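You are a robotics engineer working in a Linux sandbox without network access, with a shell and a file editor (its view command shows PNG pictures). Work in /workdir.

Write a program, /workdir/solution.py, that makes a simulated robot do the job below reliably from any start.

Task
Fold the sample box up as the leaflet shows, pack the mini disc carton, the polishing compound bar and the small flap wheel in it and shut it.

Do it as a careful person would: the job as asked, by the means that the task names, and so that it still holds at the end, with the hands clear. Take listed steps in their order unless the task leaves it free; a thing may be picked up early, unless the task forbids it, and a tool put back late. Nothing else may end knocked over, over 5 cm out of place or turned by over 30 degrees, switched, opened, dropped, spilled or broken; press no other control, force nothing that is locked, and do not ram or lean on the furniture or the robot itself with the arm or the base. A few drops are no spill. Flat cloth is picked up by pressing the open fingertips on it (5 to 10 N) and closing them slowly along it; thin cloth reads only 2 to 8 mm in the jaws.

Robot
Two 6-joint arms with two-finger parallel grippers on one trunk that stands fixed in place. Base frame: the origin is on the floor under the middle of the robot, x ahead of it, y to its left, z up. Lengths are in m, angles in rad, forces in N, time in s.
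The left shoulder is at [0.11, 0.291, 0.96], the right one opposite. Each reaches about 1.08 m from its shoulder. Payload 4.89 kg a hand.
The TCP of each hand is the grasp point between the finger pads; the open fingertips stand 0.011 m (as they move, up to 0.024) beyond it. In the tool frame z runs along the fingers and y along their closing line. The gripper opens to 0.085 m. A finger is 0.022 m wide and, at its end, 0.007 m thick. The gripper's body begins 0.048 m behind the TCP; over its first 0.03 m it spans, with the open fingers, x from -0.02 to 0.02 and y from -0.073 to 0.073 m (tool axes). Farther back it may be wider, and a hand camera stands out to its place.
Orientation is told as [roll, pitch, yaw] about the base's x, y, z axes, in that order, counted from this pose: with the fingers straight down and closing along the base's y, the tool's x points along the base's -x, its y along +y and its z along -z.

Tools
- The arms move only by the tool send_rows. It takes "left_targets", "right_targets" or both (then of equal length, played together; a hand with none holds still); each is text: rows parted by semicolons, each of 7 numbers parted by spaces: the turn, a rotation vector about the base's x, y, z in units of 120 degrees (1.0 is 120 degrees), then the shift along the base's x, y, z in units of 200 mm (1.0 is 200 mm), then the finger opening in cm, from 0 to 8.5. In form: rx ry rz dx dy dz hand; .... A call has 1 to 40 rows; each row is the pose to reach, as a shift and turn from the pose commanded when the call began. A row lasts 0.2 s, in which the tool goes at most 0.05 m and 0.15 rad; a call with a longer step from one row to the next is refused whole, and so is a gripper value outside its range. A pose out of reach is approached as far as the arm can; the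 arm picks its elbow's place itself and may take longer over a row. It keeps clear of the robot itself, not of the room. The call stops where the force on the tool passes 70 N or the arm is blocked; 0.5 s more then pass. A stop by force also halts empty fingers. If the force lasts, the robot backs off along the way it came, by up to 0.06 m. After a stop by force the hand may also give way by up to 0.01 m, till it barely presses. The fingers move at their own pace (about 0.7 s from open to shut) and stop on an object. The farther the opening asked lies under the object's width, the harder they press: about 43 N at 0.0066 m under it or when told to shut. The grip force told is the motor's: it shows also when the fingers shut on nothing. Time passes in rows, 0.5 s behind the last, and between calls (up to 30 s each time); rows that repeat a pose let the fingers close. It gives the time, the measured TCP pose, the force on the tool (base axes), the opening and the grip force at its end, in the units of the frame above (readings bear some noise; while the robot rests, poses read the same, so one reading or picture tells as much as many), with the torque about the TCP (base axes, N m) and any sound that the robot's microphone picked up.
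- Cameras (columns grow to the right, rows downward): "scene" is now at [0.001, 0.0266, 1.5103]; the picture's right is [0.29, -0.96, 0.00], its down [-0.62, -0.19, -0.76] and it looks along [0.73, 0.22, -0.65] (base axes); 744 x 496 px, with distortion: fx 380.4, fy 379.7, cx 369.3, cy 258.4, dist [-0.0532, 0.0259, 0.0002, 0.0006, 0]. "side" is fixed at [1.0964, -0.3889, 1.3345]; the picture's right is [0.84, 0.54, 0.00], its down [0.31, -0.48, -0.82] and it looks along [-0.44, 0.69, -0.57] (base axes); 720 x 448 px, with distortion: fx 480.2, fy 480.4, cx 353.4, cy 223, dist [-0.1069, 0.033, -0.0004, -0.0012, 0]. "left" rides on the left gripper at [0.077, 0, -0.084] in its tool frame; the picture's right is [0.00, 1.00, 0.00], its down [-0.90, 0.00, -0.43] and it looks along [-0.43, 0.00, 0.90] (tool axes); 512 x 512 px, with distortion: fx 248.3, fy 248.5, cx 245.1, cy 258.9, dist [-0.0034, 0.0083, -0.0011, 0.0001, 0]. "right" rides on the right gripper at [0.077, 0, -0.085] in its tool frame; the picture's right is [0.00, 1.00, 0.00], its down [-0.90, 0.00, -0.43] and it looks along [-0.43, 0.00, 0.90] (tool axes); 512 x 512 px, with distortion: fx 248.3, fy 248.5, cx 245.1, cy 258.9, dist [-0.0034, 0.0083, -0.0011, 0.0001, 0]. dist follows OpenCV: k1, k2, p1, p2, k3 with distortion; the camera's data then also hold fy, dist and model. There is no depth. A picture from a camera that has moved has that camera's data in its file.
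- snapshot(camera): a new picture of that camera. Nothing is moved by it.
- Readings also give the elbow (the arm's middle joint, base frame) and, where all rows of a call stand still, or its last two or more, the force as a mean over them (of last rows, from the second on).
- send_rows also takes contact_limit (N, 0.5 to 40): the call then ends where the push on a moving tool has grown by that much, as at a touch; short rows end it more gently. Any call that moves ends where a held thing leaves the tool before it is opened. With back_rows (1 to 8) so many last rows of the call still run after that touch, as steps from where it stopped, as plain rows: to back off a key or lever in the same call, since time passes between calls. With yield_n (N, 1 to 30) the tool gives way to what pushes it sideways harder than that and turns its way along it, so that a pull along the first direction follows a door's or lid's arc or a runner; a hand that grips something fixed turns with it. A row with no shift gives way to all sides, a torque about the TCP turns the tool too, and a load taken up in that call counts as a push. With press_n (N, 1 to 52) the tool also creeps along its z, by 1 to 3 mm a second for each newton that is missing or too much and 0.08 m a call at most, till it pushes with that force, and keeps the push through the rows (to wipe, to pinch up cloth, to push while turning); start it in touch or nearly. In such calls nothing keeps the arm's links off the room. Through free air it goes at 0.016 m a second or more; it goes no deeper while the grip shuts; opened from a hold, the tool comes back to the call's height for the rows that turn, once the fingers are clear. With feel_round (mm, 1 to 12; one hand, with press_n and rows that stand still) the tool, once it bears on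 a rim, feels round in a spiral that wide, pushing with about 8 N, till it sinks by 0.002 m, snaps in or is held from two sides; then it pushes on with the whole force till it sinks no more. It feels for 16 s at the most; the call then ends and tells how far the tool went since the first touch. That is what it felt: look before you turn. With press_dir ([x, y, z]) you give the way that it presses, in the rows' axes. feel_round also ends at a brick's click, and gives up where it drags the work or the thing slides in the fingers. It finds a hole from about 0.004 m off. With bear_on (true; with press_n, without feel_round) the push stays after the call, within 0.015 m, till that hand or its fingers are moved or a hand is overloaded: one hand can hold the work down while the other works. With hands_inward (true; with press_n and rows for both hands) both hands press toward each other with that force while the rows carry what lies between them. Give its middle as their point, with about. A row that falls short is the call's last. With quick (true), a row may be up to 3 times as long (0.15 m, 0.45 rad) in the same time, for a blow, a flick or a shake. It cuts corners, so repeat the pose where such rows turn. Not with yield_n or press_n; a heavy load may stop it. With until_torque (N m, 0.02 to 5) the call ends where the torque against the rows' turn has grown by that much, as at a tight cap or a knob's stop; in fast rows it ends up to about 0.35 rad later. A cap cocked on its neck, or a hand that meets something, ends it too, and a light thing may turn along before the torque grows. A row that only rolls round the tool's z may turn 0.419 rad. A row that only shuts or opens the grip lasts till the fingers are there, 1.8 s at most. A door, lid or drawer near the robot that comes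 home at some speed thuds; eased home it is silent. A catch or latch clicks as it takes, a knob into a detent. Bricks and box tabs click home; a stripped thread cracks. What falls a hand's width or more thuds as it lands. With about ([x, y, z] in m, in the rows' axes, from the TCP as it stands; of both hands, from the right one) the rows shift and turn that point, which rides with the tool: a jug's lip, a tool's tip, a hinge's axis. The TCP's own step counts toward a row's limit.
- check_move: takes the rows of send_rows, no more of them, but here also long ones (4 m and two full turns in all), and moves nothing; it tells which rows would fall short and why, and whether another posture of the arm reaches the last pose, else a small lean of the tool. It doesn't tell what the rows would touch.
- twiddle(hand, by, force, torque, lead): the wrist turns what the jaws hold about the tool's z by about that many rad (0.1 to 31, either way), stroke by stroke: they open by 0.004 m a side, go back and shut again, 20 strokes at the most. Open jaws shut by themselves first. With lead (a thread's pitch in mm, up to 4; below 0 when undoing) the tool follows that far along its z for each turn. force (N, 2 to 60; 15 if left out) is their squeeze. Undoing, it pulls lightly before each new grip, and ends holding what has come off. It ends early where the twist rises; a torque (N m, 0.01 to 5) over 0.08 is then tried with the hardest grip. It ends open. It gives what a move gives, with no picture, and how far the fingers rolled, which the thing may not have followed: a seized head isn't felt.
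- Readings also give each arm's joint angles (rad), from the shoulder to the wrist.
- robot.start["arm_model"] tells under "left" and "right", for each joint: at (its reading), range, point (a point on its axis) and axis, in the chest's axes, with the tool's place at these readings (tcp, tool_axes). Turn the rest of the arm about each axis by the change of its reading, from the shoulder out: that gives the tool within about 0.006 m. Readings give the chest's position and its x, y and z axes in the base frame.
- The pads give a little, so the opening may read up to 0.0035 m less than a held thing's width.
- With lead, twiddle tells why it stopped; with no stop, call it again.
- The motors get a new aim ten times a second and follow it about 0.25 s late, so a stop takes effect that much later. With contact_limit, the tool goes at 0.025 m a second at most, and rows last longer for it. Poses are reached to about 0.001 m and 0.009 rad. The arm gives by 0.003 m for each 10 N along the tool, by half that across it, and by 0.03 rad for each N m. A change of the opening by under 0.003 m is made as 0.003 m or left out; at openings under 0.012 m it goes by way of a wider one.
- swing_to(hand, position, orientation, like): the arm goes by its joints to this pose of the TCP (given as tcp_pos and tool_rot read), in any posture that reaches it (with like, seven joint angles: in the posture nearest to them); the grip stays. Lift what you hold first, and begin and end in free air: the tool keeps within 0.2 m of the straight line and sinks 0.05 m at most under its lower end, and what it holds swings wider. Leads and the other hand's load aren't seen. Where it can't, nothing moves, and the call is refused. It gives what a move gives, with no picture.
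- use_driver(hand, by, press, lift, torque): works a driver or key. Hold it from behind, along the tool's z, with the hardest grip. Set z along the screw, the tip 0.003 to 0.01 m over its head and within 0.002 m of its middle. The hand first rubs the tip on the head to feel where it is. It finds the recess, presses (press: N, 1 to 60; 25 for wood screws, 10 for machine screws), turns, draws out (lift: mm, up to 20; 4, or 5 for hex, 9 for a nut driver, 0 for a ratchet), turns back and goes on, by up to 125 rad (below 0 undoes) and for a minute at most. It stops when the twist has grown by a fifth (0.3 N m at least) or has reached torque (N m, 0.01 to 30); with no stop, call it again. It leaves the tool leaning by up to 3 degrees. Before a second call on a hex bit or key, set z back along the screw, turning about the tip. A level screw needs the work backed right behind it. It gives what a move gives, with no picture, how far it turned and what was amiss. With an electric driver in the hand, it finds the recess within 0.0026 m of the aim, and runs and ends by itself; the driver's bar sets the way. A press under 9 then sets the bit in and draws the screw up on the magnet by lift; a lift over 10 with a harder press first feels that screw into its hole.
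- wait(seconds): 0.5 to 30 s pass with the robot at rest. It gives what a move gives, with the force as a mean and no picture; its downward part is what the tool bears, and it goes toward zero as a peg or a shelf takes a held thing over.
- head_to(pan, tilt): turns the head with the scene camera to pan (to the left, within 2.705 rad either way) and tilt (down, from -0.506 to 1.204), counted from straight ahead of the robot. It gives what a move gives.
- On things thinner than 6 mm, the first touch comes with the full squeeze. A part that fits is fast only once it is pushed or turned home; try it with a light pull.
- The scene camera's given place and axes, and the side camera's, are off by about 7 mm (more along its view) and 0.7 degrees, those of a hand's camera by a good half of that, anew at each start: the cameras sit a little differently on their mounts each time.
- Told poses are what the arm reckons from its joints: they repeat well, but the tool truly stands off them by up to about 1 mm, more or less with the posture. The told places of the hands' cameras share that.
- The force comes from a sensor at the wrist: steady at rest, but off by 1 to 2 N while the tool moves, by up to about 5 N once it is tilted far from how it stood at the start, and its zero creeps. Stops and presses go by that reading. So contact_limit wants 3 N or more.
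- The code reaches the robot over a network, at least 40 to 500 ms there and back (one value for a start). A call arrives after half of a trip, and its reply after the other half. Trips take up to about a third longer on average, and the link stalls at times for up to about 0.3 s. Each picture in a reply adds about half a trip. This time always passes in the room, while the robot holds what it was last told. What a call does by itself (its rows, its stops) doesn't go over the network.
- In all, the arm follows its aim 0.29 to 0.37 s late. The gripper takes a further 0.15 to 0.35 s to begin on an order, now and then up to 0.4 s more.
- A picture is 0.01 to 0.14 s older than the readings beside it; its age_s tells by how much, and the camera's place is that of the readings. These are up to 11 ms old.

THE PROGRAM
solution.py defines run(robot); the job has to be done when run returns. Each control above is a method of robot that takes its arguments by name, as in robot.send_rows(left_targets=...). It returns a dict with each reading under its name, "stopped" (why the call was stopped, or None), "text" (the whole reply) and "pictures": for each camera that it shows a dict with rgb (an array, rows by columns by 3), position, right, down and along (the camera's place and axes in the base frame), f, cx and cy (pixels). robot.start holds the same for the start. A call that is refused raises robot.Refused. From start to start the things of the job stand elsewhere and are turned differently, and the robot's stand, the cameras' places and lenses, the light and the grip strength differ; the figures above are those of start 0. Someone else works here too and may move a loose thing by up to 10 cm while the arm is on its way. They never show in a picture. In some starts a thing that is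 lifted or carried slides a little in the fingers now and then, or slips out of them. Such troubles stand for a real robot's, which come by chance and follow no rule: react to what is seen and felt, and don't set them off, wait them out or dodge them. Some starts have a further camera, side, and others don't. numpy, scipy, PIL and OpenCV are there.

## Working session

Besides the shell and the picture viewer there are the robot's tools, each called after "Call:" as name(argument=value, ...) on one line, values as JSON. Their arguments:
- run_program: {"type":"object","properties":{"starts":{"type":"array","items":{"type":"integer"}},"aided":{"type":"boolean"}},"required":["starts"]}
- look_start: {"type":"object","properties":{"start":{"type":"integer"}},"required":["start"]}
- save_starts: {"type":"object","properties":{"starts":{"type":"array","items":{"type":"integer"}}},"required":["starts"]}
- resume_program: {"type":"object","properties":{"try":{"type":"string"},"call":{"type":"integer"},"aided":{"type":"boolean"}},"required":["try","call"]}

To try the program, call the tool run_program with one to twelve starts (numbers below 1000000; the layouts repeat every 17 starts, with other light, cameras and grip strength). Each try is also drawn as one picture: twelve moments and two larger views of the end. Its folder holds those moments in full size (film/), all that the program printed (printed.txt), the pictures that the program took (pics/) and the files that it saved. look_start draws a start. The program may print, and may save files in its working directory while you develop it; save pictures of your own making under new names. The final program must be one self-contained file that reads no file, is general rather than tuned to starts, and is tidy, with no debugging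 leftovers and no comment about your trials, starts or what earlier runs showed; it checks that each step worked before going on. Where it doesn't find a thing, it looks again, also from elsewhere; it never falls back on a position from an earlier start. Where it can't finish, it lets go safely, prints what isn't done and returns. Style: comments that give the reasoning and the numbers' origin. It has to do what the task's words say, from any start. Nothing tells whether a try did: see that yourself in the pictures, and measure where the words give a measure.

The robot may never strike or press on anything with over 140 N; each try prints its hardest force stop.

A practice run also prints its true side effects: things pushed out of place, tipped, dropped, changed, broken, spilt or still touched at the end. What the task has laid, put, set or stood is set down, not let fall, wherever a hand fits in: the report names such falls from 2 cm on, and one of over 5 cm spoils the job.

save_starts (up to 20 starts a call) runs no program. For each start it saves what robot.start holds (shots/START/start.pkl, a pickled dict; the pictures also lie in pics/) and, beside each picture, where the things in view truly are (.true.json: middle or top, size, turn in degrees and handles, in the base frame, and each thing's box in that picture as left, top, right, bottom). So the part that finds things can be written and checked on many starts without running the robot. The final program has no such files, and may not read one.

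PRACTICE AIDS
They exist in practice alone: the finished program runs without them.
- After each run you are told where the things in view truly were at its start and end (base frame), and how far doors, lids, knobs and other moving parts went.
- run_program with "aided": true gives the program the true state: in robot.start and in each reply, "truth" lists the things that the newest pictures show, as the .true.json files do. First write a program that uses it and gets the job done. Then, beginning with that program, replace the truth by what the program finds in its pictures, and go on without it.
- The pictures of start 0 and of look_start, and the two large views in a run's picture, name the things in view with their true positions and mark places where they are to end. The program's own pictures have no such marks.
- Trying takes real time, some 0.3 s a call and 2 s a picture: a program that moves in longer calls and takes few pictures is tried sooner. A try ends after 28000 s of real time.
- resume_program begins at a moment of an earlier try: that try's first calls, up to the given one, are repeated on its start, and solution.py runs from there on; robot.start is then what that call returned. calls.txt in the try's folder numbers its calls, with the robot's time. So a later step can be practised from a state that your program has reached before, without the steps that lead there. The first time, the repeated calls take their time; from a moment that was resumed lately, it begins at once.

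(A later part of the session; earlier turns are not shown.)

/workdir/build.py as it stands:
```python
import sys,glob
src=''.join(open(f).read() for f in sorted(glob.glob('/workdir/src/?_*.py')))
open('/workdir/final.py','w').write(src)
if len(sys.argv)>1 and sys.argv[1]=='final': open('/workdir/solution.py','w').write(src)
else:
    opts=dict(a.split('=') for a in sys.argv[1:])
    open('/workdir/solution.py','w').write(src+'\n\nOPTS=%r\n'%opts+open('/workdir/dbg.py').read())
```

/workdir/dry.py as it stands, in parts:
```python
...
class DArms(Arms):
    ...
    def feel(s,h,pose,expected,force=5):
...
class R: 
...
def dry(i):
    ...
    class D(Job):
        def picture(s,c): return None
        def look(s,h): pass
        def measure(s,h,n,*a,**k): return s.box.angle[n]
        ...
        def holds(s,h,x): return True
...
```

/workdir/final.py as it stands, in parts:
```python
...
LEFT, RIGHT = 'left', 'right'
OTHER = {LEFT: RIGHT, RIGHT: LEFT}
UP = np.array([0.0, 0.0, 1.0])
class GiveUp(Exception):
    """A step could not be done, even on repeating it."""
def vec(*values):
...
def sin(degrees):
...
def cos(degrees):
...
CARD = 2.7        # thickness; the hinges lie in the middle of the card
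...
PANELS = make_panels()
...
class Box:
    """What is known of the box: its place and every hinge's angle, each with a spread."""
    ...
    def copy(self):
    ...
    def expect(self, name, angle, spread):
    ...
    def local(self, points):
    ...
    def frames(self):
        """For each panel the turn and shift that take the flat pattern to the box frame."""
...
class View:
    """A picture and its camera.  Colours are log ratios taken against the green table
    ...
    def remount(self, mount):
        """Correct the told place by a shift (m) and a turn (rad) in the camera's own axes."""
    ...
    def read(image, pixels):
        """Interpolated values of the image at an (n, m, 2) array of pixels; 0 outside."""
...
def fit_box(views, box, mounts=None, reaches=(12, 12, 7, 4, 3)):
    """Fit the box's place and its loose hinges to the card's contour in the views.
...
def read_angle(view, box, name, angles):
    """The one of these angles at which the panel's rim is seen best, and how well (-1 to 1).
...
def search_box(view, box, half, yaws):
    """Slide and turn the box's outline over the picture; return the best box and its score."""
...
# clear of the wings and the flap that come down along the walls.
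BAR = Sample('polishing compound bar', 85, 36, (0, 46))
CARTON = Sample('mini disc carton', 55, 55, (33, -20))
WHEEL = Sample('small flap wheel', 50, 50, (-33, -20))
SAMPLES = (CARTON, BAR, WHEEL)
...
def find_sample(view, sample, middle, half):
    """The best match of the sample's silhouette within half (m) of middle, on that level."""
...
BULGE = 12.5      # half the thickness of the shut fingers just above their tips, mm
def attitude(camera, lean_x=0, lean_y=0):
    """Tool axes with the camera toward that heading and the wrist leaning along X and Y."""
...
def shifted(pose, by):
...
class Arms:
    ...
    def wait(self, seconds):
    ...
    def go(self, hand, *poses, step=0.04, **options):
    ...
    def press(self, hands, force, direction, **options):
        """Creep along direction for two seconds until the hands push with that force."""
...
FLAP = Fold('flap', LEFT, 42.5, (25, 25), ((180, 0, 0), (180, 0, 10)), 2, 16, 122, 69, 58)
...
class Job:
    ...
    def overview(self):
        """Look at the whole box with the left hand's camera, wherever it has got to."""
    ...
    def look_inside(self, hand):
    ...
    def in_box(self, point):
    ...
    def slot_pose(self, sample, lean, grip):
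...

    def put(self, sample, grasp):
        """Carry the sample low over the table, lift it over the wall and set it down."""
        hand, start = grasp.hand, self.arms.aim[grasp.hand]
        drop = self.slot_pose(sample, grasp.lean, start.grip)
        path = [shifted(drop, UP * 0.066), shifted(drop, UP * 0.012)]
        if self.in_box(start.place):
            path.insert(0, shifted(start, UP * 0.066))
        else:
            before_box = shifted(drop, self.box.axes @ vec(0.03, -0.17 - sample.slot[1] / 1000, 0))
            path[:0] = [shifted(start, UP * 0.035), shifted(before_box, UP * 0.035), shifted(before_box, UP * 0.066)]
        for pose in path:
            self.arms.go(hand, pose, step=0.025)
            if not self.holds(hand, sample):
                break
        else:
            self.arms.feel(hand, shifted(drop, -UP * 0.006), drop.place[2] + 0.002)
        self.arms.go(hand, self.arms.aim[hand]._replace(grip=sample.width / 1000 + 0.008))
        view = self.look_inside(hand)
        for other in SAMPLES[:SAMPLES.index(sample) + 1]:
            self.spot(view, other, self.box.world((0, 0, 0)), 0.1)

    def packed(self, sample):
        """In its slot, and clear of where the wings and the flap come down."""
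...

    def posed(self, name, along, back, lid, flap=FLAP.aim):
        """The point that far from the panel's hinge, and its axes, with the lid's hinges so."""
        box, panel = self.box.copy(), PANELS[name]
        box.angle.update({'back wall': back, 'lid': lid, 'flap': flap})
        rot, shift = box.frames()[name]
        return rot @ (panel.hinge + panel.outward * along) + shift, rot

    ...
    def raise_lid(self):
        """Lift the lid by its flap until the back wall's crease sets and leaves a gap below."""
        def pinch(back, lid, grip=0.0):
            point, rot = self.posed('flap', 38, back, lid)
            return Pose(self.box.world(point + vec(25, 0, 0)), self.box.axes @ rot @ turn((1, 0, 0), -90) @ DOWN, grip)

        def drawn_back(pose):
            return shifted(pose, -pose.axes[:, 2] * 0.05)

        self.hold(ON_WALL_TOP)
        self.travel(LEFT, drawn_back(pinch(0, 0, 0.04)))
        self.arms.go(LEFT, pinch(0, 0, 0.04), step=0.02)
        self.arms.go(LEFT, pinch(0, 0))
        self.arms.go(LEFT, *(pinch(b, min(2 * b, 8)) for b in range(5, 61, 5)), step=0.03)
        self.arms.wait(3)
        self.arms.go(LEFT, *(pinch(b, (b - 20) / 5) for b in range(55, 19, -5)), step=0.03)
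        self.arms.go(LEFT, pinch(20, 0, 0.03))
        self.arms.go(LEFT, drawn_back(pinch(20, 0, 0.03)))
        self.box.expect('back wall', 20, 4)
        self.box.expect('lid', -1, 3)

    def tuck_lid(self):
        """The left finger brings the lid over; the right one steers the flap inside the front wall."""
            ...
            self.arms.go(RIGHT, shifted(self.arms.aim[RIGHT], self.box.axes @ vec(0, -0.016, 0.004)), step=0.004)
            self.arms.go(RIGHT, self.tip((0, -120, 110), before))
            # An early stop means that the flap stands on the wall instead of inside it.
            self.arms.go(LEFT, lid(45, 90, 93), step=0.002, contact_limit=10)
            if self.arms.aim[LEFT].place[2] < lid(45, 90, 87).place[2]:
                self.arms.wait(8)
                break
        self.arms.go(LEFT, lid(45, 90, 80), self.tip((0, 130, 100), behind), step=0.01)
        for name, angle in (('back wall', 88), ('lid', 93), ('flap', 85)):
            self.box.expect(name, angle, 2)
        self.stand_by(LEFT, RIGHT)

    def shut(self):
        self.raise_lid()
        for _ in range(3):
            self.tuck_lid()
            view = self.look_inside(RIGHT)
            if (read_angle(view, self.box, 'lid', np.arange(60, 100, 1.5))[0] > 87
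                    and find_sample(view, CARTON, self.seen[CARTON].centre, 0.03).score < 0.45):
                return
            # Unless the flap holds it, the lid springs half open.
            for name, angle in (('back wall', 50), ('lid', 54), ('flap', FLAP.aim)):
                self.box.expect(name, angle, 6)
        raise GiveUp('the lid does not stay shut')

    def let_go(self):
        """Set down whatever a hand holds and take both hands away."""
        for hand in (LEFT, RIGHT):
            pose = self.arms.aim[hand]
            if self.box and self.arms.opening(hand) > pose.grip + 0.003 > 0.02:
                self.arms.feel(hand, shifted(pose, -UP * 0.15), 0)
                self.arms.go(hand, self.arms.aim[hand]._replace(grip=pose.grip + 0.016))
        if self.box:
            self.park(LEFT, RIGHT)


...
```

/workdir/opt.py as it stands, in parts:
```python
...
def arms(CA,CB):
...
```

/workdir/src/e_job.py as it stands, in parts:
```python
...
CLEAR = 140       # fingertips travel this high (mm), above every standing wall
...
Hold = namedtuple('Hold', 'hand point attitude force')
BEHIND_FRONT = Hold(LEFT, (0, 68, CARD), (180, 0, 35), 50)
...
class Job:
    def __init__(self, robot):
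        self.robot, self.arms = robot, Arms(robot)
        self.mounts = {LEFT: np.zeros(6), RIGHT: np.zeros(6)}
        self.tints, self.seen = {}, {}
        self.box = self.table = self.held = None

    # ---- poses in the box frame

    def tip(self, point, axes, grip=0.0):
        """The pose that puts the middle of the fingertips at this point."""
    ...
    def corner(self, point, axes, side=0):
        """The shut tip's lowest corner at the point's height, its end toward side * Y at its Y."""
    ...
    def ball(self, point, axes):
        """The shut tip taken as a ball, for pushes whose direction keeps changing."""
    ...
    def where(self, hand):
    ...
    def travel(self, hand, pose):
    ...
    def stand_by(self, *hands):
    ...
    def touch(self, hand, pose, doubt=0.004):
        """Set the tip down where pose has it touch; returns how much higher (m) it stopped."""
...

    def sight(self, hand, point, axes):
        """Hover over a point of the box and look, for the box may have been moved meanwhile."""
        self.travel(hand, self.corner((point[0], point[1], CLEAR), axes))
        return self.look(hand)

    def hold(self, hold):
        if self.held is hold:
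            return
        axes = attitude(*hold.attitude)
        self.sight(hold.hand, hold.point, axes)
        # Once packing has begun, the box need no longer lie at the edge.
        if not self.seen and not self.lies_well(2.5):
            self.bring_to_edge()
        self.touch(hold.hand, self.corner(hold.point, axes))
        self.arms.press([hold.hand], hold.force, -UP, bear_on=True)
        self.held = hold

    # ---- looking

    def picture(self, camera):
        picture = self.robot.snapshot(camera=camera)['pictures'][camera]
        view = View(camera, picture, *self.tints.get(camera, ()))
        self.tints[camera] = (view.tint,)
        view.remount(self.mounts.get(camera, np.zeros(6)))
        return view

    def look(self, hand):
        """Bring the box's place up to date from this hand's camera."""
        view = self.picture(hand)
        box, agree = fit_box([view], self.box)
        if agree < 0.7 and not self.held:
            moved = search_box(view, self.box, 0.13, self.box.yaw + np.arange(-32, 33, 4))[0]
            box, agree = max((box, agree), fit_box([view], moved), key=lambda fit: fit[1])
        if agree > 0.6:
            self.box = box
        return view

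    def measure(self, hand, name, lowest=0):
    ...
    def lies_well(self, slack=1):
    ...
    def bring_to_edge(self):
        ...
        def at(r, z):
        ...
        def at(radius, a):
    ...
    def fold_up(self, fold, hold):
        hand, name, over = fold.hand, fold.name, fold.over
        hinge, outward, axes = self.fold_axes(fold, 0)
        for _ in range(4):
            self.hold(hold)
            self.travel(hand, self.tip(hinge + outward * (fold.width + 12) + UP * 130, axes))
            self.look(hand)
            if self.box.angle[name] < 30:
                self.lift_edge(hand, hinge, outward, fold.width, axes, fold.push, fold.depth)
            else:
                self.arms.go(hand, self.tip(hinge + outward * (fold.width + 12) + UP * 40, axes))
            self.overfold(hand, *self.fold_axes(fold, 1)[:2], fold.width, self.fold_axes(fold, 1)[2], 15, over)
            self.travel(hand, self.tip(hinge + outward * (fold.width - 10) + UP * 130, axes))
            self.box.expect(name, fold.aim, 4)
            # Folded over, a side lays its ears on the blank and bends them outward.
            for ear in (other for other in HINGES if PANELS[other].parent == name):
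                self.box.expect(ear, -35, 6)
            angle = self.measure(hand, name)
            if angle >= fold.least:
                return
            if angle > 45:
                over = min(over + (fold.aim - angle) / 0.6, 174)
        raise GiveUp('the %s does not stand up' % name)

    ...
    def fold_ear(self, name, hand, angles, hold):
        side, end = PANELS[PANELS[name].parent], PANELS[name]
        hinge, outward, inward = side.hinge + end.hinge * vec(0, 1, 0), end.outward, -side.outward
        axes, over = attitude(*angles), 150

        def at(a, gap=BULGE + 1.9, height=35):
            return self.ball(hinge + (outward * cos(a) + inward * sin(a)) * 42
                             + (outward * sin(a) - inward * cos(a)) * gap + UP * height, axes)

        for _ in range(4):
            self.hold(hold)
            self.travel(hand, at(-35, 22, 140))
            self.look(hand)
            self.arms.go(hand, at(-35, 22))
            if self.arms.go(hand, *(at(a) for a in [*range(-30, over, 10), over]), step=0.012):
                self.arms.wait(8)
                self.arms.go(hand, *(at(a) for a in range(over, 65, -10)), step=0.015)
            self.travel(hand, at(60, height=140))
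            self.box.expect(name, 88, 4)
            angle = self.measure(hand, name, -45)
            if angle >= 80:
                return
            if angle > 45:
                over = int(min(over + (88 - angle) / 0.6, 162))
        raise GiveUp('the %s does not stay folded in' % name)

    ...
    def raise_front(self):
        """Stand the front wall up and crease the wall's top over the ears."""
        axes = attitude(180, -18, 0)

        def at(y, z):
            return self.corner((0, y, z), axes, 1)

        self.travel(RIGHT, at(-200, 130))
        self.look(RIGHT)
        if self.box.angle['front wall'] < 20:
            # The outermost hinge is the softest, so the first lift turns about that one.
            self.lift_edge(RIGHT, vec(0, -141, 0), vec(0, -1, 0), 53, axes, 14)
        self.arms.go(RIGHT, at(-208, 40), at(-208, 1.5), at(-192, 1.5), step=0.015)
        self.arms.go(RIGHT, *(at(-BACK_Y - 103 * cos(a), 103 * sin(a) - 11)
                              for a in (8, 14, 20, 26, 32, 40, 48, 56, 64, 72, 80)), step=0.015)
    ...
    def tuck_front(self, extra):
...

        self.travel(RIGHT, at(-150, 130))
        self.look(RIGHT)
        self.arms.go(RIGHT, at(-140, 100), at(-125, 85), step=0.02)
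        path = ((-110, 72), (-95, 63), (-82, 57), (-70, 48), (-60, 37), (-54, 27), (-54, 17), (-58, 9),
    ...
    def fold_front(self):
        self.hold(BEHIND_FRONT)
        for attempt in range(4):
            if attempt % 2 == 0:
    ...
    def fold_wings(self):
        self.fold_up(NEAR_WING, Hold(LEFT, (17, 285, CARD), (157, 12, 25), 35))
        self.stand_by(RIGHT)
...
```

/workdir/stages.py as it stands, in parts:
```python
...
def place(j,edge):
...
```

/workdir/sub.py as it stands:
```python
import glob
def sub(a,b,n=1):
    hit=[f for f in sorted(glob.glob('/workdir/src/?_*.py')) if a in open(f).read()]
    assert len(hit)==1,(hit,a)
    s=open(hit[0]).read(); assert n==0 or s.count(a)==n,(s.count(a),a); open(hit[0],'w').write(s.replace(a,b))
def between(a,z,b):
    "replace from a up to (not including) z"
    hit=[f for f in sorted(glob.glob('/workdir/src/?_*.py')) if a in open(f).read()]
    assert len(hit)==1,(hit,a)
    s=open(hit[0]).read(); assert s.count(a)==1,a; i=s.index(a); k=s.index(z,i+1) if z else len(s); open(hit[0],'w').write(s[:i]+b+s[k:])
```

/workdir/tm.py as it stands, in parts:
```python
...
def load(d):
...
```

```bash
cd /workdir; cut -c1-200 runs/060_start10/log.txt; cat runs/059_start10/log.txt | sed -n 1,14p | cut -c1-150
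```

```text
#112 0s look left ->   err [1.4, -0.9, -0.5] -0.5 y1.6 | ns=93 nfe=-38 nbe=-38 fs=94 ffe=-38 fbe=-38 
#113 250s l[134. 103.  24.] F[-0.  0. -1.] r[-25.  -3.   8.] F[-6. -1. 25.] err [1.4, -0.9, -0.5] -0.5 y1.6 | 
#114 251s l[125. 110.  24.] F[-0. -0. -1.] r[-25.  -3.   8.] F[-5. -1. 24.] err [1.3, -0.9, -0.5] -0.4 y1.4 | 
#115 252s l[113. 120.  24.] F[ 0. -0. -1.] r[-25.  -3.   8.] F[-5. -1. 24.] err [1.3, -0.9, -0.5] -0.4 y1.4 | fbe=-18
#116 253s l[ 98. 125.  24.] F[ 1. -0. -1.] r[-25.  -3.   8.] F[-4. -1. 24.] err [1.2, -0.8, -0.5] -0.3 y1.4 | fbe=4
#117 254s l[ 83. 124.  24.] F[ 1.  0. -0.] r[-25.  -3.   8.] F[-4. -1. 24.] err [1.2, -0.8, -0.5] -0.3 y1.4 | fbe=27
#118 256s l[ 69. 119.  24.] F[13.  5.  2.] r[-25.  -3.   8.] F[-8. -1. 25.] err [2.0, -1.2, -0.5] -0.9 y2.0 | fbe=40
#119 257s l[ 57. 109.  24.] F[0. 2. 0.] r[-25.  -3.   8.] F[-8. -1. 24.] err [2.6, -1.4, -0.5] -1.1 y2.2 | fbe=72
#120 258s l[50. 95. 24.] F[ 0.  1. -1.] r[-25.  -3.   8.] F[-8. -0. 24.] err [2.3, -1.1, -0.5] -1.1 y2.2 | fs=92 fbe=97
#121 259s l[47. 80. 24.] F[-1.  1. -0.] r[-25.  -3.   8.] F[-7. -0. 25.] err [2.3, -1.1, -0.5] -1.1 y2.2 | fbe=118
#122 260s l[50. 65. 24.] F[-1.  1. -0.] r[-25.  -3.   8.] F[-7. -0. 25.] err [2.1, -1.1, -0.5] -1.1 y2.2 | fbe=137
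#123 262s l[58. 52. 24.] F[-0.  1. -0.] r[-25.  -3.   8.] F[-7. -0. 24.] err [2.1, -1.1, -0.5] -1.0 y2.1 | fs=88 fbe=153
#123 262s END err [2.1, -1.1, -0.5] -1.0 y2.1 | ns=93 nfe=-38 nbe=-38 fs=88 ffe=-38 fbe=153
#0 0s == STEP 0 find_blank
#1 0s find_blank ->   err [-12.3, 6.2, 0.0] -0.1 y21.0 |  
#1 0s == STEP 1 place_blank
#4 7s overview ->   err [-5.8, -2.3, 0.0] -0.2 y21.0 |  
#4 7s refine_table ->  44.5 0.603 0.25 err [-5.8, -2.3, 0.0] -0.2 y21.0 |  
#6 10s look left ->   err [-6.0, 2.0, 0.0] -0.1 y21.0 |  
#11 20s touch left 0.021 -> -0.0004667  err [-6.0, 2.0, 0.0] -0.1 y21.0 |  
#13 26s touch right 0.0039 -> 0.0003203  err [-5.8, 1.8, -0.5] -0.0 y20.9 |  
#18 38s drag ->   err [-34.5, 25.8, -0.5] -8.8 y6.3 |  
#20 40s overview ->   err [-5.5, -2.4, -0.5] -0.2 y6.4 |  
#20 40s refine_table ->  44.5 0.603 0.25 err [-5.5, -2.4, -0.5] -0.2 y6.4 |  
#22 43s look left ->   err [-5.7, 0.2, -0.5] -0.0 y6.3 |  
#24 48s touch left 0.0039 -> 0  err [-6.0, 0.3, -0.5] -0.1 y6.4 |  
#26 54s touch right 0.0039 -> 0.0001171  err [-6.0, 0.4, -0.5] -0.1 y6.4 |  
```

```bash
cd /workdir; cat > tl.py <<'EOF'
import sys,glob,pickle,time
exec(''.join(open(f).read() for f in sorted(glob.glob('src/?_*.py'))))
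def mk(d):
    b=Box((0,0,0),0); vars(b).update(d); return b.copy()
def view_of(e):
    p=dict(e['pic']); p['rgb']=cv2.imdecode(p['rgb'],1)
    cam=e['args'][0] if e['args'] and e['args'][0] in(LEFT,RIGHT) else LEFT
    v=View(cam,p,*e['tints'].get(cam,())); v.remount(e['mounts'][cam]); return v
if __name__=='__main__':
  for f in sys.argv[1:]:
    out=[]
    for e in pickle.load(open(f'runs/{f}/data.pkl','rb')):
        if e['tag'] not in('look','measure'): continue
        v=view_of(e); b,a=fit_box([v],mk(e['box']))
        s='%d:%.0f'%(e['call'],a*100)
        if a<0.75 and e['true']:
            t=mk(e['true']); m,sc=search_box(v,mk(e['box']),0.13,b.yaw+np.arange(-32,33,4)); b2,a2=fit_box([v],m)
            s+='(%s %s| %.2f %.0f %s)'%(e['tag'][0],np.round(t.local(b.centre)[:2]).astype(int),sc,a2*100,np.round(t.local(b2.centre)[:2]).astype(int))
        out.append(s)
    print(f,' '.join(out))
EOF
time python3 tl.py 059_start10 059_start17 059_start24 059_start6 059_start1 059_start3
```

```text
059_start10 6:88 22:94 35:89 63:99 68:91 80:97 85:93 90:98 102:97 106:96 111:99 118:10(m [24 48]| 0.55 93 [ 2 -1]) 120:0(l [29 43]| 0.35 77 [1 0]) 127:10(m [25 50]| 0.57 91 [ 2 -1]) 129:0(l [29 42]| 0.36 75 [ 4 -1]) 136:10(m [26 49]| 0.56 89 [ 2 -1]) 138:0(l [29 42]| 0.36 69 [ 6 -2]) 145:9(m [26 52]| 0.57 93 [ 2 -2])
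059_start17 6:68(l [6 2]| 0.80 69 [6 2]) 22:64(l [7 3]| 0.71 64 [7 3]) 50:100 55:85 67:92 72:96 77:94 89:99 93:92 98:94 105:97 107:94 114:94 118:99 123:100 130:97 134:97 139:95 146:94 149:98 154:91 169:99 171:87 184:97 195:100 200:95 212:94 217:91 222:99 235:100 252:100 264:98 266:100 278:100 296:97 320:95 341:97 359:99 362:98 392:98
059_start24 6:83 22:86 50:96 55:64(l [-1  1]| 0.56 65 [0 1]) 67:82 72:94 77:98 89:97 93:97 98:97 105:97 107:97 114:96 118:95 123:99 130:100 134:98 139:93 146:93 149:99 154:89 169:98 171:98 184:99 195:99 200:75(l [-1  3]| 0.39 75 [-1  3]) 212:84 217:99 222:100 239:99 251:93 253:106 265:99 294:97 318:97 342:98 345:92 378:96
059_start6 6:85 22:64(l [2 9]| 0.81 65 [2 9]) 50:100 55:100 67:100 72:98 77:100 89:100 93:96 98:95 105:95 107:95 114:94 118:96 123:93 130:98 134:99 139:94 146:95 149:96 154:90 169:97 171:99 184:97 195:100 200:99 212:96 217:95 222:100 239:98 251:95 253:117 265:99 288:97 306:99 324:99 327:98 357:98
059_start1 6:55(l [ 0 -2]| 0.73 55 [ 0 -2]) 22:55(l [ 0 -2]| 0.66 55 [ 0 -2]) 50:100 55:79 67:87 72:97 77:100 89:100 93:95 98:97 105:99 107:95 114:94 118:96 123:98 130:98 134:93 139:95 146:96 149:99 154:87 169:97 171:90 184:98 195:100 200:95 212:96 217:91 222:98 239:100 251:96 253:101 265:99 288:98 306:97 324:98 327:95 357:100
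059_start3 6:84 22:72(l [-1 -1]| 0.78 72 [-1 -1]) 50:100 55:97 67:95 72:87 77:100 89:100 93:89 101:97 108:95 110:95 117:92 121:93 126:99 133:100 137:96 142:99 149:95 152:99 157:97 175:96 177:99 190:99 201:100 206:87 218:100 223:93 228:100 245:99 257:99 259:117 271:97 291:99 315:97 333:99 351:98 354:101 384:99
real	1m3.164s
user	0m42.841s
sys	0m0.479s
```

```bash
cd /workdir; for s in 059_start17 059_start24 059_start6 059_start1 059_start3 054_start13 054_start2; do echo "--- $s"; grep -E " spot " runs/$s/log.txt | sed -E 's/ err .*//; s/ spot (right|left)? ?/ /; s/mini disc carton/C/; s/polishing compound bar/B/; s/small flap wheel/W/; s/ [0-9]+s / /; s/\.0//g; s/ z0.7[0-9]+ / /; s/tilt0//; s/ [0-9.]+ -> F/ /' | tr '\n' ';' | tr -s ' '; echo; done
```

```text
--- 059_start17
#286 C ([253, -368] 27 0.90) d [-1, 1] 2 ;#288 C ([253, -368] 24 0.90) d [-1, 1] -1 ;#296 C 0.1 -> ;#302 C ([254, -367] 27 0.90) d [-1, 2] 2 ;#304 C ([254, -366] 27 0.90) d [-2, 2] 2 ;#320 C ([35, -19] 0 0.88) d [-0, -0] 0 ;#323 B ([46, -459] -21 0.90) d [-1, 0] 1 ;#325 B ([46, -459] -21 0.91) d [-1, 0] 1 ;#341 C ([35, -19] 0 0.87) d [-0, -0] 0 ;#341 B ([3, 48] 0 0.72) d [-1, 3] -1 ;#344 W ([49, -353] -45 0.91) d [-0, 1] 0 ;#346 W ([47, -353] -45 0.90) d [-2, -1] 0 ;#359 C ([35, -19] -0 0.88) d [0, 0] 0 ;#359 B ([2, 46] 3 0.72) d [1, 2] 2 ;#359 W ([-31, -21] -45 0.73) d [1, 0] 0 ;
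--- 059_start24
#273 C ([18, -400] 11 0.91) d [-2, 4] 1 ;#275 C ([101, -444] 8 0.65) d [-0, 4] -2 ;#279 C ([99, -447] 8 0.90) d [1, 1] -2 ;#281 C ([99, -449] 8 0.91) d [2, -0] -2 ;#294 C ([32, -20] 2 0.91) d [1, -0] 1 ;#300 B ([129, -359] 89 0.89) d [2, -2] 1 ;#303 B ([128, -359] 89 0.88) d [1, -2] 1 ;#305 B ([128, -359] 86 0.90) d [1, -3] -2 ;#318 C ([32, -20] -1 0.91) d [1, 0] -2 ;#318 B ([-2, 46] -1 0.73) d [-1, 2] -1 ;#324 W ([35, -451] -46 0.91) d [0, 3] 0 ;#327 W ([33, -454] -46 0.91) d [1, -1] 0 ;#329 W ([33, -454] -46 0.91) d [1, -1] 0 ;#342 C ([32, -21] -1 0.91) d [1, -0] -2 ;#342 B ([-2, 46] -1 0.74) d [-1, 2] -2 ;#342 W ([-32, -21] -46 0.74) d [1, 1] 0 ;
--- 059_start6
#273 C ([-26, -523] 51 0.89) d [-1, -2] 1 ;#275 C ([-27, -523] 51 0.90) d [-2, -2] 1 ;#288 C ([35, -17] 0 0.92) d [1, -3] 1 ;#291 B ([94, -586] 177 0.90) d [-0, -1] 0 ;#293 B ([95, -586] 177 0.90) d [0, -1] 0 ;#306 C ([34, -19] 0 0.91) d [1, -2] 0 ;#306 B ([2, 47] 3 0.72) d [3, 0] 3 ;#309 W ([267, -523] 0 0.90) d [-0, -1] 0 ;#311 W ([267, -523] 0 0.90) d [-1, -1] 0 ;#324 C ([35, -18] 0 0.92) d [2, -1] 0 ;#324 B ([1, 47] 3 0.73) d [2, 0] 3 ;#324 W ([-31, -22] 0 0.77) d [2, -3] 0 ;
--- 059_start1
#273 C ([-3, -575] 59 0.88) d [-2, 0] -2 ;#275 C ([-3, -575] 59 0.88) d [-2, 1] -2 ;#288 C ([36, -19] 2 0.62) d [-1, 0] 0 ;#291 B ([194, -569] 119 0.90) d [-2, 0] 0 ;#293 B ([192, -567] 119 0.88) d [-3, 2] 0 ;#306 C ([36, -19] 2 0.89) d [-1, -0] 0 ;#306 B ([4, 46] 5 0.70) d [1, 1] 5 ;#309 W ([257, -467] -1 0.91) d [-2, 0] 0 ;#311 W ([257, -467] -1 0.90) d [-2, 0] 0 ;#324 C ([35, -19] 2 0.75) d [-1, -0] 0 ;#324 B ([3, 46] 5 0.72) d [0, 1] 5 ;#324 W ([-32, -21] -1 0.78) d [0, -0] 0 ;
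--- 059_start3
#281 C ([8, -465] 72 0.73) d [-5, 1] -7 ;#283 C ([13, -462] 81 0.89) d [0, 4] 2 ;#291 C 0.1 -> ;#297 C ([16, -457] 84 0.86) d [-1, 1] -2 ;#299 C ([16, -455] 87 0.89) d [-1, 3] 1 ;#315 C ([33, -18] 0 0.91) d [-0, 1] 0 ;#318 B ([100, -550] 33 0.91) d [-1, 2] -1 ;#320 B ([100, -550] 33 0.90) d [-1, 2] -1 ;#333 C ([34, -17] 3 0.89) d [1, 3] 3 ;#333 B ([1, 49] 0 0.70) d [0, 3] 0 ;#336 W ([199, -644] 0 0.90) d [1, 3] 0 ;#338 W ([199, -644] 0 0.91) d [1, 3] 0 ;#351 C ([34, -17] 0 0.76) d [1, 3] 0 ;#351 B ([1, 49] 0 0.71) d [-0, 3] 0 ;#351 W ([-32, -18] 0 0.79) d [0, 2] 0 ;
--- 054_start13
#255 C ([65, -532] 61 0.89) d [1, 2] -1 ;#257 C ([65, -531] 64 0.90) d [1, 2] 2 ;#266 C 0.1 -> ;#272 C ([66, -529] 64 0.89) d [1, 1] -3 ;#274 C ([67, -528] 67 0.90) d [2, 2] 0 ;#288 C 0.1 -> ;#296 B ([227, -581] 79 0.51) d [-2, 2] 0 ;#298 B ([226, -587] 79 0.69) d [-4, -4] 0 ;#312 B ([18, 50] -179 0.61) d [14, 2] 1 ;#315 B ([-4, 48] -179 0.68) d [-8, 2] 1 ;#317 B ([-2, 48] -179 0.73) d [-6, 2] 1 ;#329 B ([21, 48] 4 0.61) d [14, 2] 4 ;#332 B ([-1, 47] -179 0.69) d [-8, 2] 1 ;#334 B ([-0, 48] -179 0.72) d [-7, 3] 1 ;#346 B ([20, 48] -179 0.61) d [13, 2] 1 ;#349 B ([-2, 47] -179 0.68) d [-9, 2] 1 ;#351 B ([-1, 49] 178 0.72) d [-8, 4] -2 ;#363 B ([3, 47] 4 0.67) d [-6, 1] 4 ;#366 W ([265, -441] 4 0.91) d [0, 1] 0 ;#368 W ([266, -440] 4 0.92) d [2, 2] 0 ;#382 W 0.1 -> ;
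--- 054_start2
#255 C ([68, -505] 69 0.89) d [1, -0] -1 ;#257 C ([68, -504] 72 0.89) d [0, 0] 2 ;#271 C 0.1 -> ;#279 B ([326, -628] 135 0.91) d [1, -3] 1 ;#281 B ([326, -628] 135 0.89) d [2, -3] 1 ;#298 B ([12, 47] 6 0.58) d [14, 1] 6 ;#301 B ([-10, 45] -180 0.68) d [-8, -0] 0 ;#303 B ([-9, 44] 3 0.70) d [-7, -1] 3 ;#315 B ([22, 47] -180 0.59) d [15, 1] 0 ;#318 B ([-0, 44] -180 0.68) d [-8, -0] 0 ;#320 B ([1, 43] 3 0.71) d [-7, -2] 3 ;#329 W ([280, -508] 3 0.91) d [1, -1] 0 ;#331 W ([281, -509] 3 0.92) d [3, -2] 0 ;#348 W 0.1 -> ;
```

```bash
cd /workdir; for s in 17 24 6 1 3; do sed -n '/STEP 3/,/STEP 4/p' runs/059_start$s/log.txt | grep dwell | sed -E 's/\.0//g; s/#[0-9]+ [0-9]+s +dwell //' | cut -c1-150; done; sed -n '/STEP 7/,$p' runs/059_start17/log.txt | cut -c1-170
```

```text
[[-0, 0, 0], [-4, -0, 24]] err [1.5, 0.4, -1.1] 0.1 y1.5 | fs=88 fbe=149
[[-0, -1, 0], [-3, -0, 24]] err [2.4, 0.4, -1.1] 0.1 y1.4 | fs=84 ffe=151
[[1, 1, 0], [-0, -2, 23]] err [-2.2, 2.1, -1.1] 1.6 y0.3 | ns=86 nbe=153
[[-4, 2, 35], [1, 0, 0]] err [-1.8, 1.3, -1.1] 0.1 y0.1 | nfe=149
[[-1, 1, 0], [-4, 1, 25]] err [1.3, -0.8, -1.2] -0.5 y0.6 | fs=88 fbe=150
[[-1, -0, 0], [-3, 1, 24]] err [0.2, -0.6, -1.2] 0.1 y0.7 | fs=84 ffe=147
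[[1, 1, 0], [0, 1, 25]] err [-2.6, -0, -1.2] 1 y-0.5 | ns=88 nbe=155
[[-5, 2, 36], [1, 1, 0]] err [-0.5, 2.7, -1.2] 0.1 y-0.7 | ns=86 nfe=148
[[-1, 1, -0], [-4, -2, 24]] err [2.9, 1, -2] 0.1 y-1.9 | fs=85 fbe=149
[[-1, -0, 0], [-3, 0, 25]] err [4, 0.1, -2] -0.5 y-1.8 | fs=82 ffe=150
[[-0, -0, -0], [-2, -1, 23]] err [-2.1, 1.1, -2] 1.3 y-2.9 | ns=87 nbe=154
[[-6, -1, 34], [-0, -0, 1]] err [-1, -0.4, -2] -0.1 y-2.9 | nfe=148
[[-1, 0, 1], [-3, -2, 24]] err [1.9, -0.1, -1.6] 0.2 y0.8 | fs=86 fbe=150
[[-1, -0, 0], [-2, -2, 24]] err [1.2, -0.6, -1.6] 0.3 y0.8 | fs=84 ffe=148
[[1, 1, 1], [-1, -2, 25]] err [-3.4, 0.7, -1.6] 1 y0.1 | ns=86 nbe=155
[[-7, -1, 36], [1, -0, 1]] err [-3.2, 2, -1.6] 0.2 y-0.2 | ns=84 nfe=150
[[-0, 0, 0], [-2, -3, 24]] err [0.6, 0.2, -0.9] -0.2 y-1.1 | fs=88 fbe=149
[[-1, -0, 0], [-1, -2, 24]] err [-0.1, -0.2, -0.9] 0.1 y-1.3 | fs=85 ffe=147
[[0, 1, 0], [-0, -2, 25]] err [-3.7, 1.1, -0.9] 1.4 y-2.4 | ns=87 nbe=155
[[-7, -0, 36], [1, -0, 0]] err [-1.7, 1.7, -0.9] 0.1 y-2.5 | nfe=151
#360 801s == STEP 7 shut
#362 804s look right ->   err [0.1, 2.5, -1.1] 0.6 y0.8 |  
#364 809s touch right -> 0.0006995  err [0.1, 2.5, -1.1] 0.6 y0.8 |  
#365 811s hold r(0, -91) ->  z-1.1 err [0.1, 2.5, -1.1] 0.6 y0.8 |  
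#370 824s   dwell [[-0.0, -0.0, 0.0], [-0.0, -2.0, 24.0]] err [-1.1, 1.3, -1.1] 0.6 y0.8 | lid=12 flap=69
#373 829s raise_lid ->   err [-0.1, 0.8, -1.1] 0.4 y1.0 | flap=65 
#386 870s   dwell [[1.0, 1.0, 4.0], [0.0, -0.0, -0.0]] err [-0.4, 0.6, -1.1] 0.6 y0.8 | bw=88 lid=94
#390 878s tuck_lid ->   err [-0.4, 0.6, -1.1] 0.6 y0.7 | flap=85 
#392 881s look right ->   err [1.7, -0.2, -1.1] 0.1 y0.8 |  
#393 885s END 
```

```bash
cd /workdir; python3 - <<'EOF'
from sub import *
sub("""        self.box = self.table = self.held = None
""","""        self.box = self.table = self.held = None
        self.lost = False
""")
between("    def sight(self, hand, point, axes):","    # ---- looking",'''    def sight(self, hand, point, axes):
        """Hover over a point of the box and look, for the box may have been moved meanwhile."""
        self.travel(hand, self.corner((point[0], point[1], CLEAR), axes))
        self.look(hand)

    def pinned(self, hold):
        return (self.held is hold and not self.lost
                and np.linalg.norm((self.where(hold.hand) - hold.point)[:2]) < 25)

    def hold(self, hold):
        if self.pinned(hold):
            return
        if self.held is hold:
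            self.stand_by(OTHER[hold.hand])
        axes = attitude(*hold.attitude)
        self.sight(hold.hand, hold.point, axes)
        if self.lost or not self.lies_well(2.5):
            self.bring_to_edge()
            self.sight(hold.hand, hold.point, axes)
        self.touch(hold.hand, self.corner(hold.point, axes))
        self.arms.press([hold.hand], hold.force, -UP, bear_on=True)
        self.held = hold

    def approach(self, hold, point, axes):
        """Pin the box, and look at it with the working hand over the point."""
        for _ in range(3):
            self.hold(hold)
            self.sight(OTHER[hold.hand], point, axes)
            if self.pinned(hold):
                return
        raise GiveUp('the box does not stay under the holding finger')

''')
between("""        if agree < 0.7 and not self.held:""","        return view\n\n    def measure","""        if agree < 0.7:
            moved = search_box(view, self.box, 0.13, self.box.yaw + np.arange(-32, 33, 4))[0]
            box, agree = max((box, agree), fit_box([view], moved), key=lambda fit: fit[1])
        self.lost = agree < 0.5
        if not self.lost:
            self.box = box
""")
sub("""                self.box = box
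                return view
        raise GiveUp('the box was lost from view')""","""                self.box, self.lost = box, False
                return view
        raise GiveUp('the box was lost from view')""")
sub("""            self.hold(hold)
            self.travel(hand, self.tip(hinge + outward * (fold.width + 12) + UP * 130, axes))
            self.look(hand)
""","""            self.approach(hold, hinge + outward * (fold.width + 12), axes)
""")
between("""        def at(a, gap=BULGE + 1.9, height=35):""","""            self.box.expect(name, 88, 4)""",'''        def at(a, gap=BULGE + 1.9):
            # A push high up would tip the side inward and dig the ear's corner into the blank,
            # so the finger starts low and rises while that corner is about to touch.
            return (hinge + (outward * cos(a) + inward * sin(a)) * 42
                    + (outward * sin(a) - inward * cos(a)) * gap + UP * np.interp(a, (0, 55), (25, 35)))

        for _ in range(4):
            self.approach(hold, at(-35, 22), axes)
            self.arms.go(hand, self.ball(at(-35, 22), axes))
            # An ear gives to 2 N; a snagged one would drag the box along.
            if self.arms.go(hand, *(self.ball(at(a), axes) for a in [*range(-30, over, 10), over]),
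                            step=0.012, contact_limit=8):
                self.arms.wait(8)
                self.arms.go(hand, *(self.ball(at(a), axes) for a in range(over, 65, -10)), step=0.015)
            self.travel(hand, self.corner(at(60) * vec(1, 1, 0) + UP * CLEAR, axes))
''')
sub("""        self.travel(RIGHT, at(-200, 130))
        self.look(RIGHT)
""","""        self.approach(BEHIND_FRONT, (0, -205), axes)
""")
sub("""        self.travel(RIGHT, at(-150, 130))
        self.look(RIGHT)
""","""        self.approach(BEHIND_FRONT, (0, -140), axes)
""")
sub("""        self.hold(BEHIND_FRONT)
        for attempt""","""        for attempt""")
sub("Hold(LEFT, (17, 285, CARD), (157, 12, 25), 35)","Hold(LEFT, (17, 285, CARD), (157, 12, 25), 45)")
EOF
grep -n "def lies_well" -A6 src/e_job.py; grep -n "def bring_to_edge" -A10 src/e_job.py
```

```text
241:    def lies_well(self, slack=1):
242-        miss = (self.work_place() - self.box.centre) @ turn(UP, self.table.yaw) / slack
243-        return (abs(miss[0]) < 0.008 and -0.01 < miss[1] < 0.03
244-                and abs(wrap(self.table.yaw - self.box.yaw)) < 2.5 * slack)
245-
246-    def drag(self):
247-        """Slide the blank with a fingertip on each end; with one, if the right cannot reach."""
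287:    def bring_to_edge(self):
288-        self.stand_by(RIGHT)
289-        for _ in range(7):
290-            self.refine_table(self.overview())
291-            if self.lies_well() and self.box.level_spread < 0.001:
292-                return self.stand_by(LEFT)
293-            self.drag()
294-        raise GiveUp('the box could not be laid along the table\'s edge')
295-
296-    def place_blank(self):
297-        for _ in range(2):
```

```bash
cd /workdir; python3 - <<'EOF'
from sub import *
sub("""        if self.lost or not self.lies_well(2.5):
            self.bring_to_edge()
            self.sight(hold.hand, hold.point, axes)
""","""        # Once packing has begun, the samples leave no room for a dragging finger.
        if not self.seen and (self.lost or not self.lies_well(2.5)):
            self.bring_to_edge()
            self.sight(hold.hand, hold.point, axes)
        elif self.lost:
            self.stand_by(RIGHT)
            self.overview()
            self.stand_by(LEFT)
""")
between("    def put(self, sample, grasp):","        self.arms.go(hand, self.arms.aim[hand]._replace(grip=sample.width / 1000 + 0.008))",'''    def put(self, sample, grasp):
        """Carry the sample low over the table, lift it over the wall and set it down."""
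        hand, start = grasp.hand, self.arms.aim[grasp.hand]

        def over_slot(z, x=0, y=0):
            return shifted(self.slot_pose(sample, grasp.lean, start.grip), self.box.axes @ vec(x, y, z) / 1000)

        def carry(*poses):
            for pose in poses:
                self.arms.go(hand, pose, step=0.025)
                if not self.holds(hand, sample):
                    return False
            return True

        before_box = 30, -170 - sample.slot[1]
        way = ([shifted(start, UP * 0.066)] if self.in_box(start.place) else
               [shifted(start, UP * 0.035), over_slot(35, *before_box), over_slot(66, *before_box)])
        if carry(*way, over_slot(66)):
            self.look(hand)
            if carry(over_slot(66), over_slot(12)):
                self.arms.feel(hand, over_slot(-6), over_slot(2).place[2])
''')
between("    def shut(self):","    def let_go(self):",'''    def with_lid(self, back, lid, flap=FLAP.aim, spread=3):
        box = self.box.copy()
        for name, angle in (('back wall', back), ('lid', lid), ('flap', flap)):
            box.expect(name, angle, spread)
        return box

    def shut(self):
        for _ in range(3):
            if self.box.angle['back wall'] < 10:
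                self.raise_lid()
            self.tuck_lid()
            view = self.look_inside(RIGHT)
            if (read_angle(view, self.box, 'lid', np.arange(60, 100, 1.5))[0] > 87
                    and find_sample(view, CARTON, self.seen[CARTON].centre, 0.03).score < 0.45):
                return
            # Unless the flap holds it, the lid springs half open; or the finger has missed it.
            self.box = max((fit_box([view], self.with_lid(*angles)) for angles in ((52, 55), (20, 0), (0, 0))),
                           key=lambda fit: fit[1])[0]
        raise GiveUp('the lid does not stay shut')

''')
sub("""        box, panel = self.box.copy(), PANELS[name]
        box.angle.update({'back wall': back, 'lid': lid, 'flap': flap})
        rot, shift = box.frames()[name]
""","""        panel, (rot, shift) = PANELS[name], self.with_lid(back, lid, flap).frames()[name]
""")
sub("""        self.box.expect('back wall', 20, 4)
        self.box.expect('lid', -1, 3)
""","""        self.box = self.with_lid(20, 0)
""")
sub("""        for name, angle in (('back wall', 88), ('lid', 93), ('flap', 85)):
            self.box.expect(name, angle, 2)
""","""        self.box = self.with_lid(88, 93, 85)
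""")
w='''    def with_lid(self, back, lid, flap=FLAP.aim, spread=3):
        box = self.box.copy()
        for name, angle in (('back wall', back), ('lid', lid), ('flap', flap)):
            box.expect(name, angle, spread)
        return box

'''
sub(w,'')
sub("    def posed(self, name,",w.replace(', spread=3','').replace('spread)','3)')+"    def posed(self, name,")
EOF
sed -i "s/def look(s,h): pass/def look(s,h): s.lost=False/" dry.py
python3 build.py >/dev/null; python3 dry.py 0 6 7 10 12 2>&1 | tail -70
```

```text
start 0    mini disc ('left', 22, 0)    polishing ('left', 22, -5)    small fla ('right', 22, 0)
  fold_ears/fold_ear near back ear                           CRAMP 0.596l
start 6    mini disc ('right', 15, 0)    polishing ('right', 15, 0)    small fla ('right', 15, 0)
start 7    mini disc ('right', 22, 0)    polishing None    polishing ('left', 15, 0)    small fla None    small fla ('left', 22, 0)
  fold_ears/fold_ear near back ear                           CRAMP 0.598l
start 10    mini disc ('left', 15, 0)    polishing ('left', 15, 0)    small fla ('left', 22, 0)
start 12    mini disc ('right', 15, 0)    polishing ('right', 22, 0)    small fla ('right', 15, 0)
```

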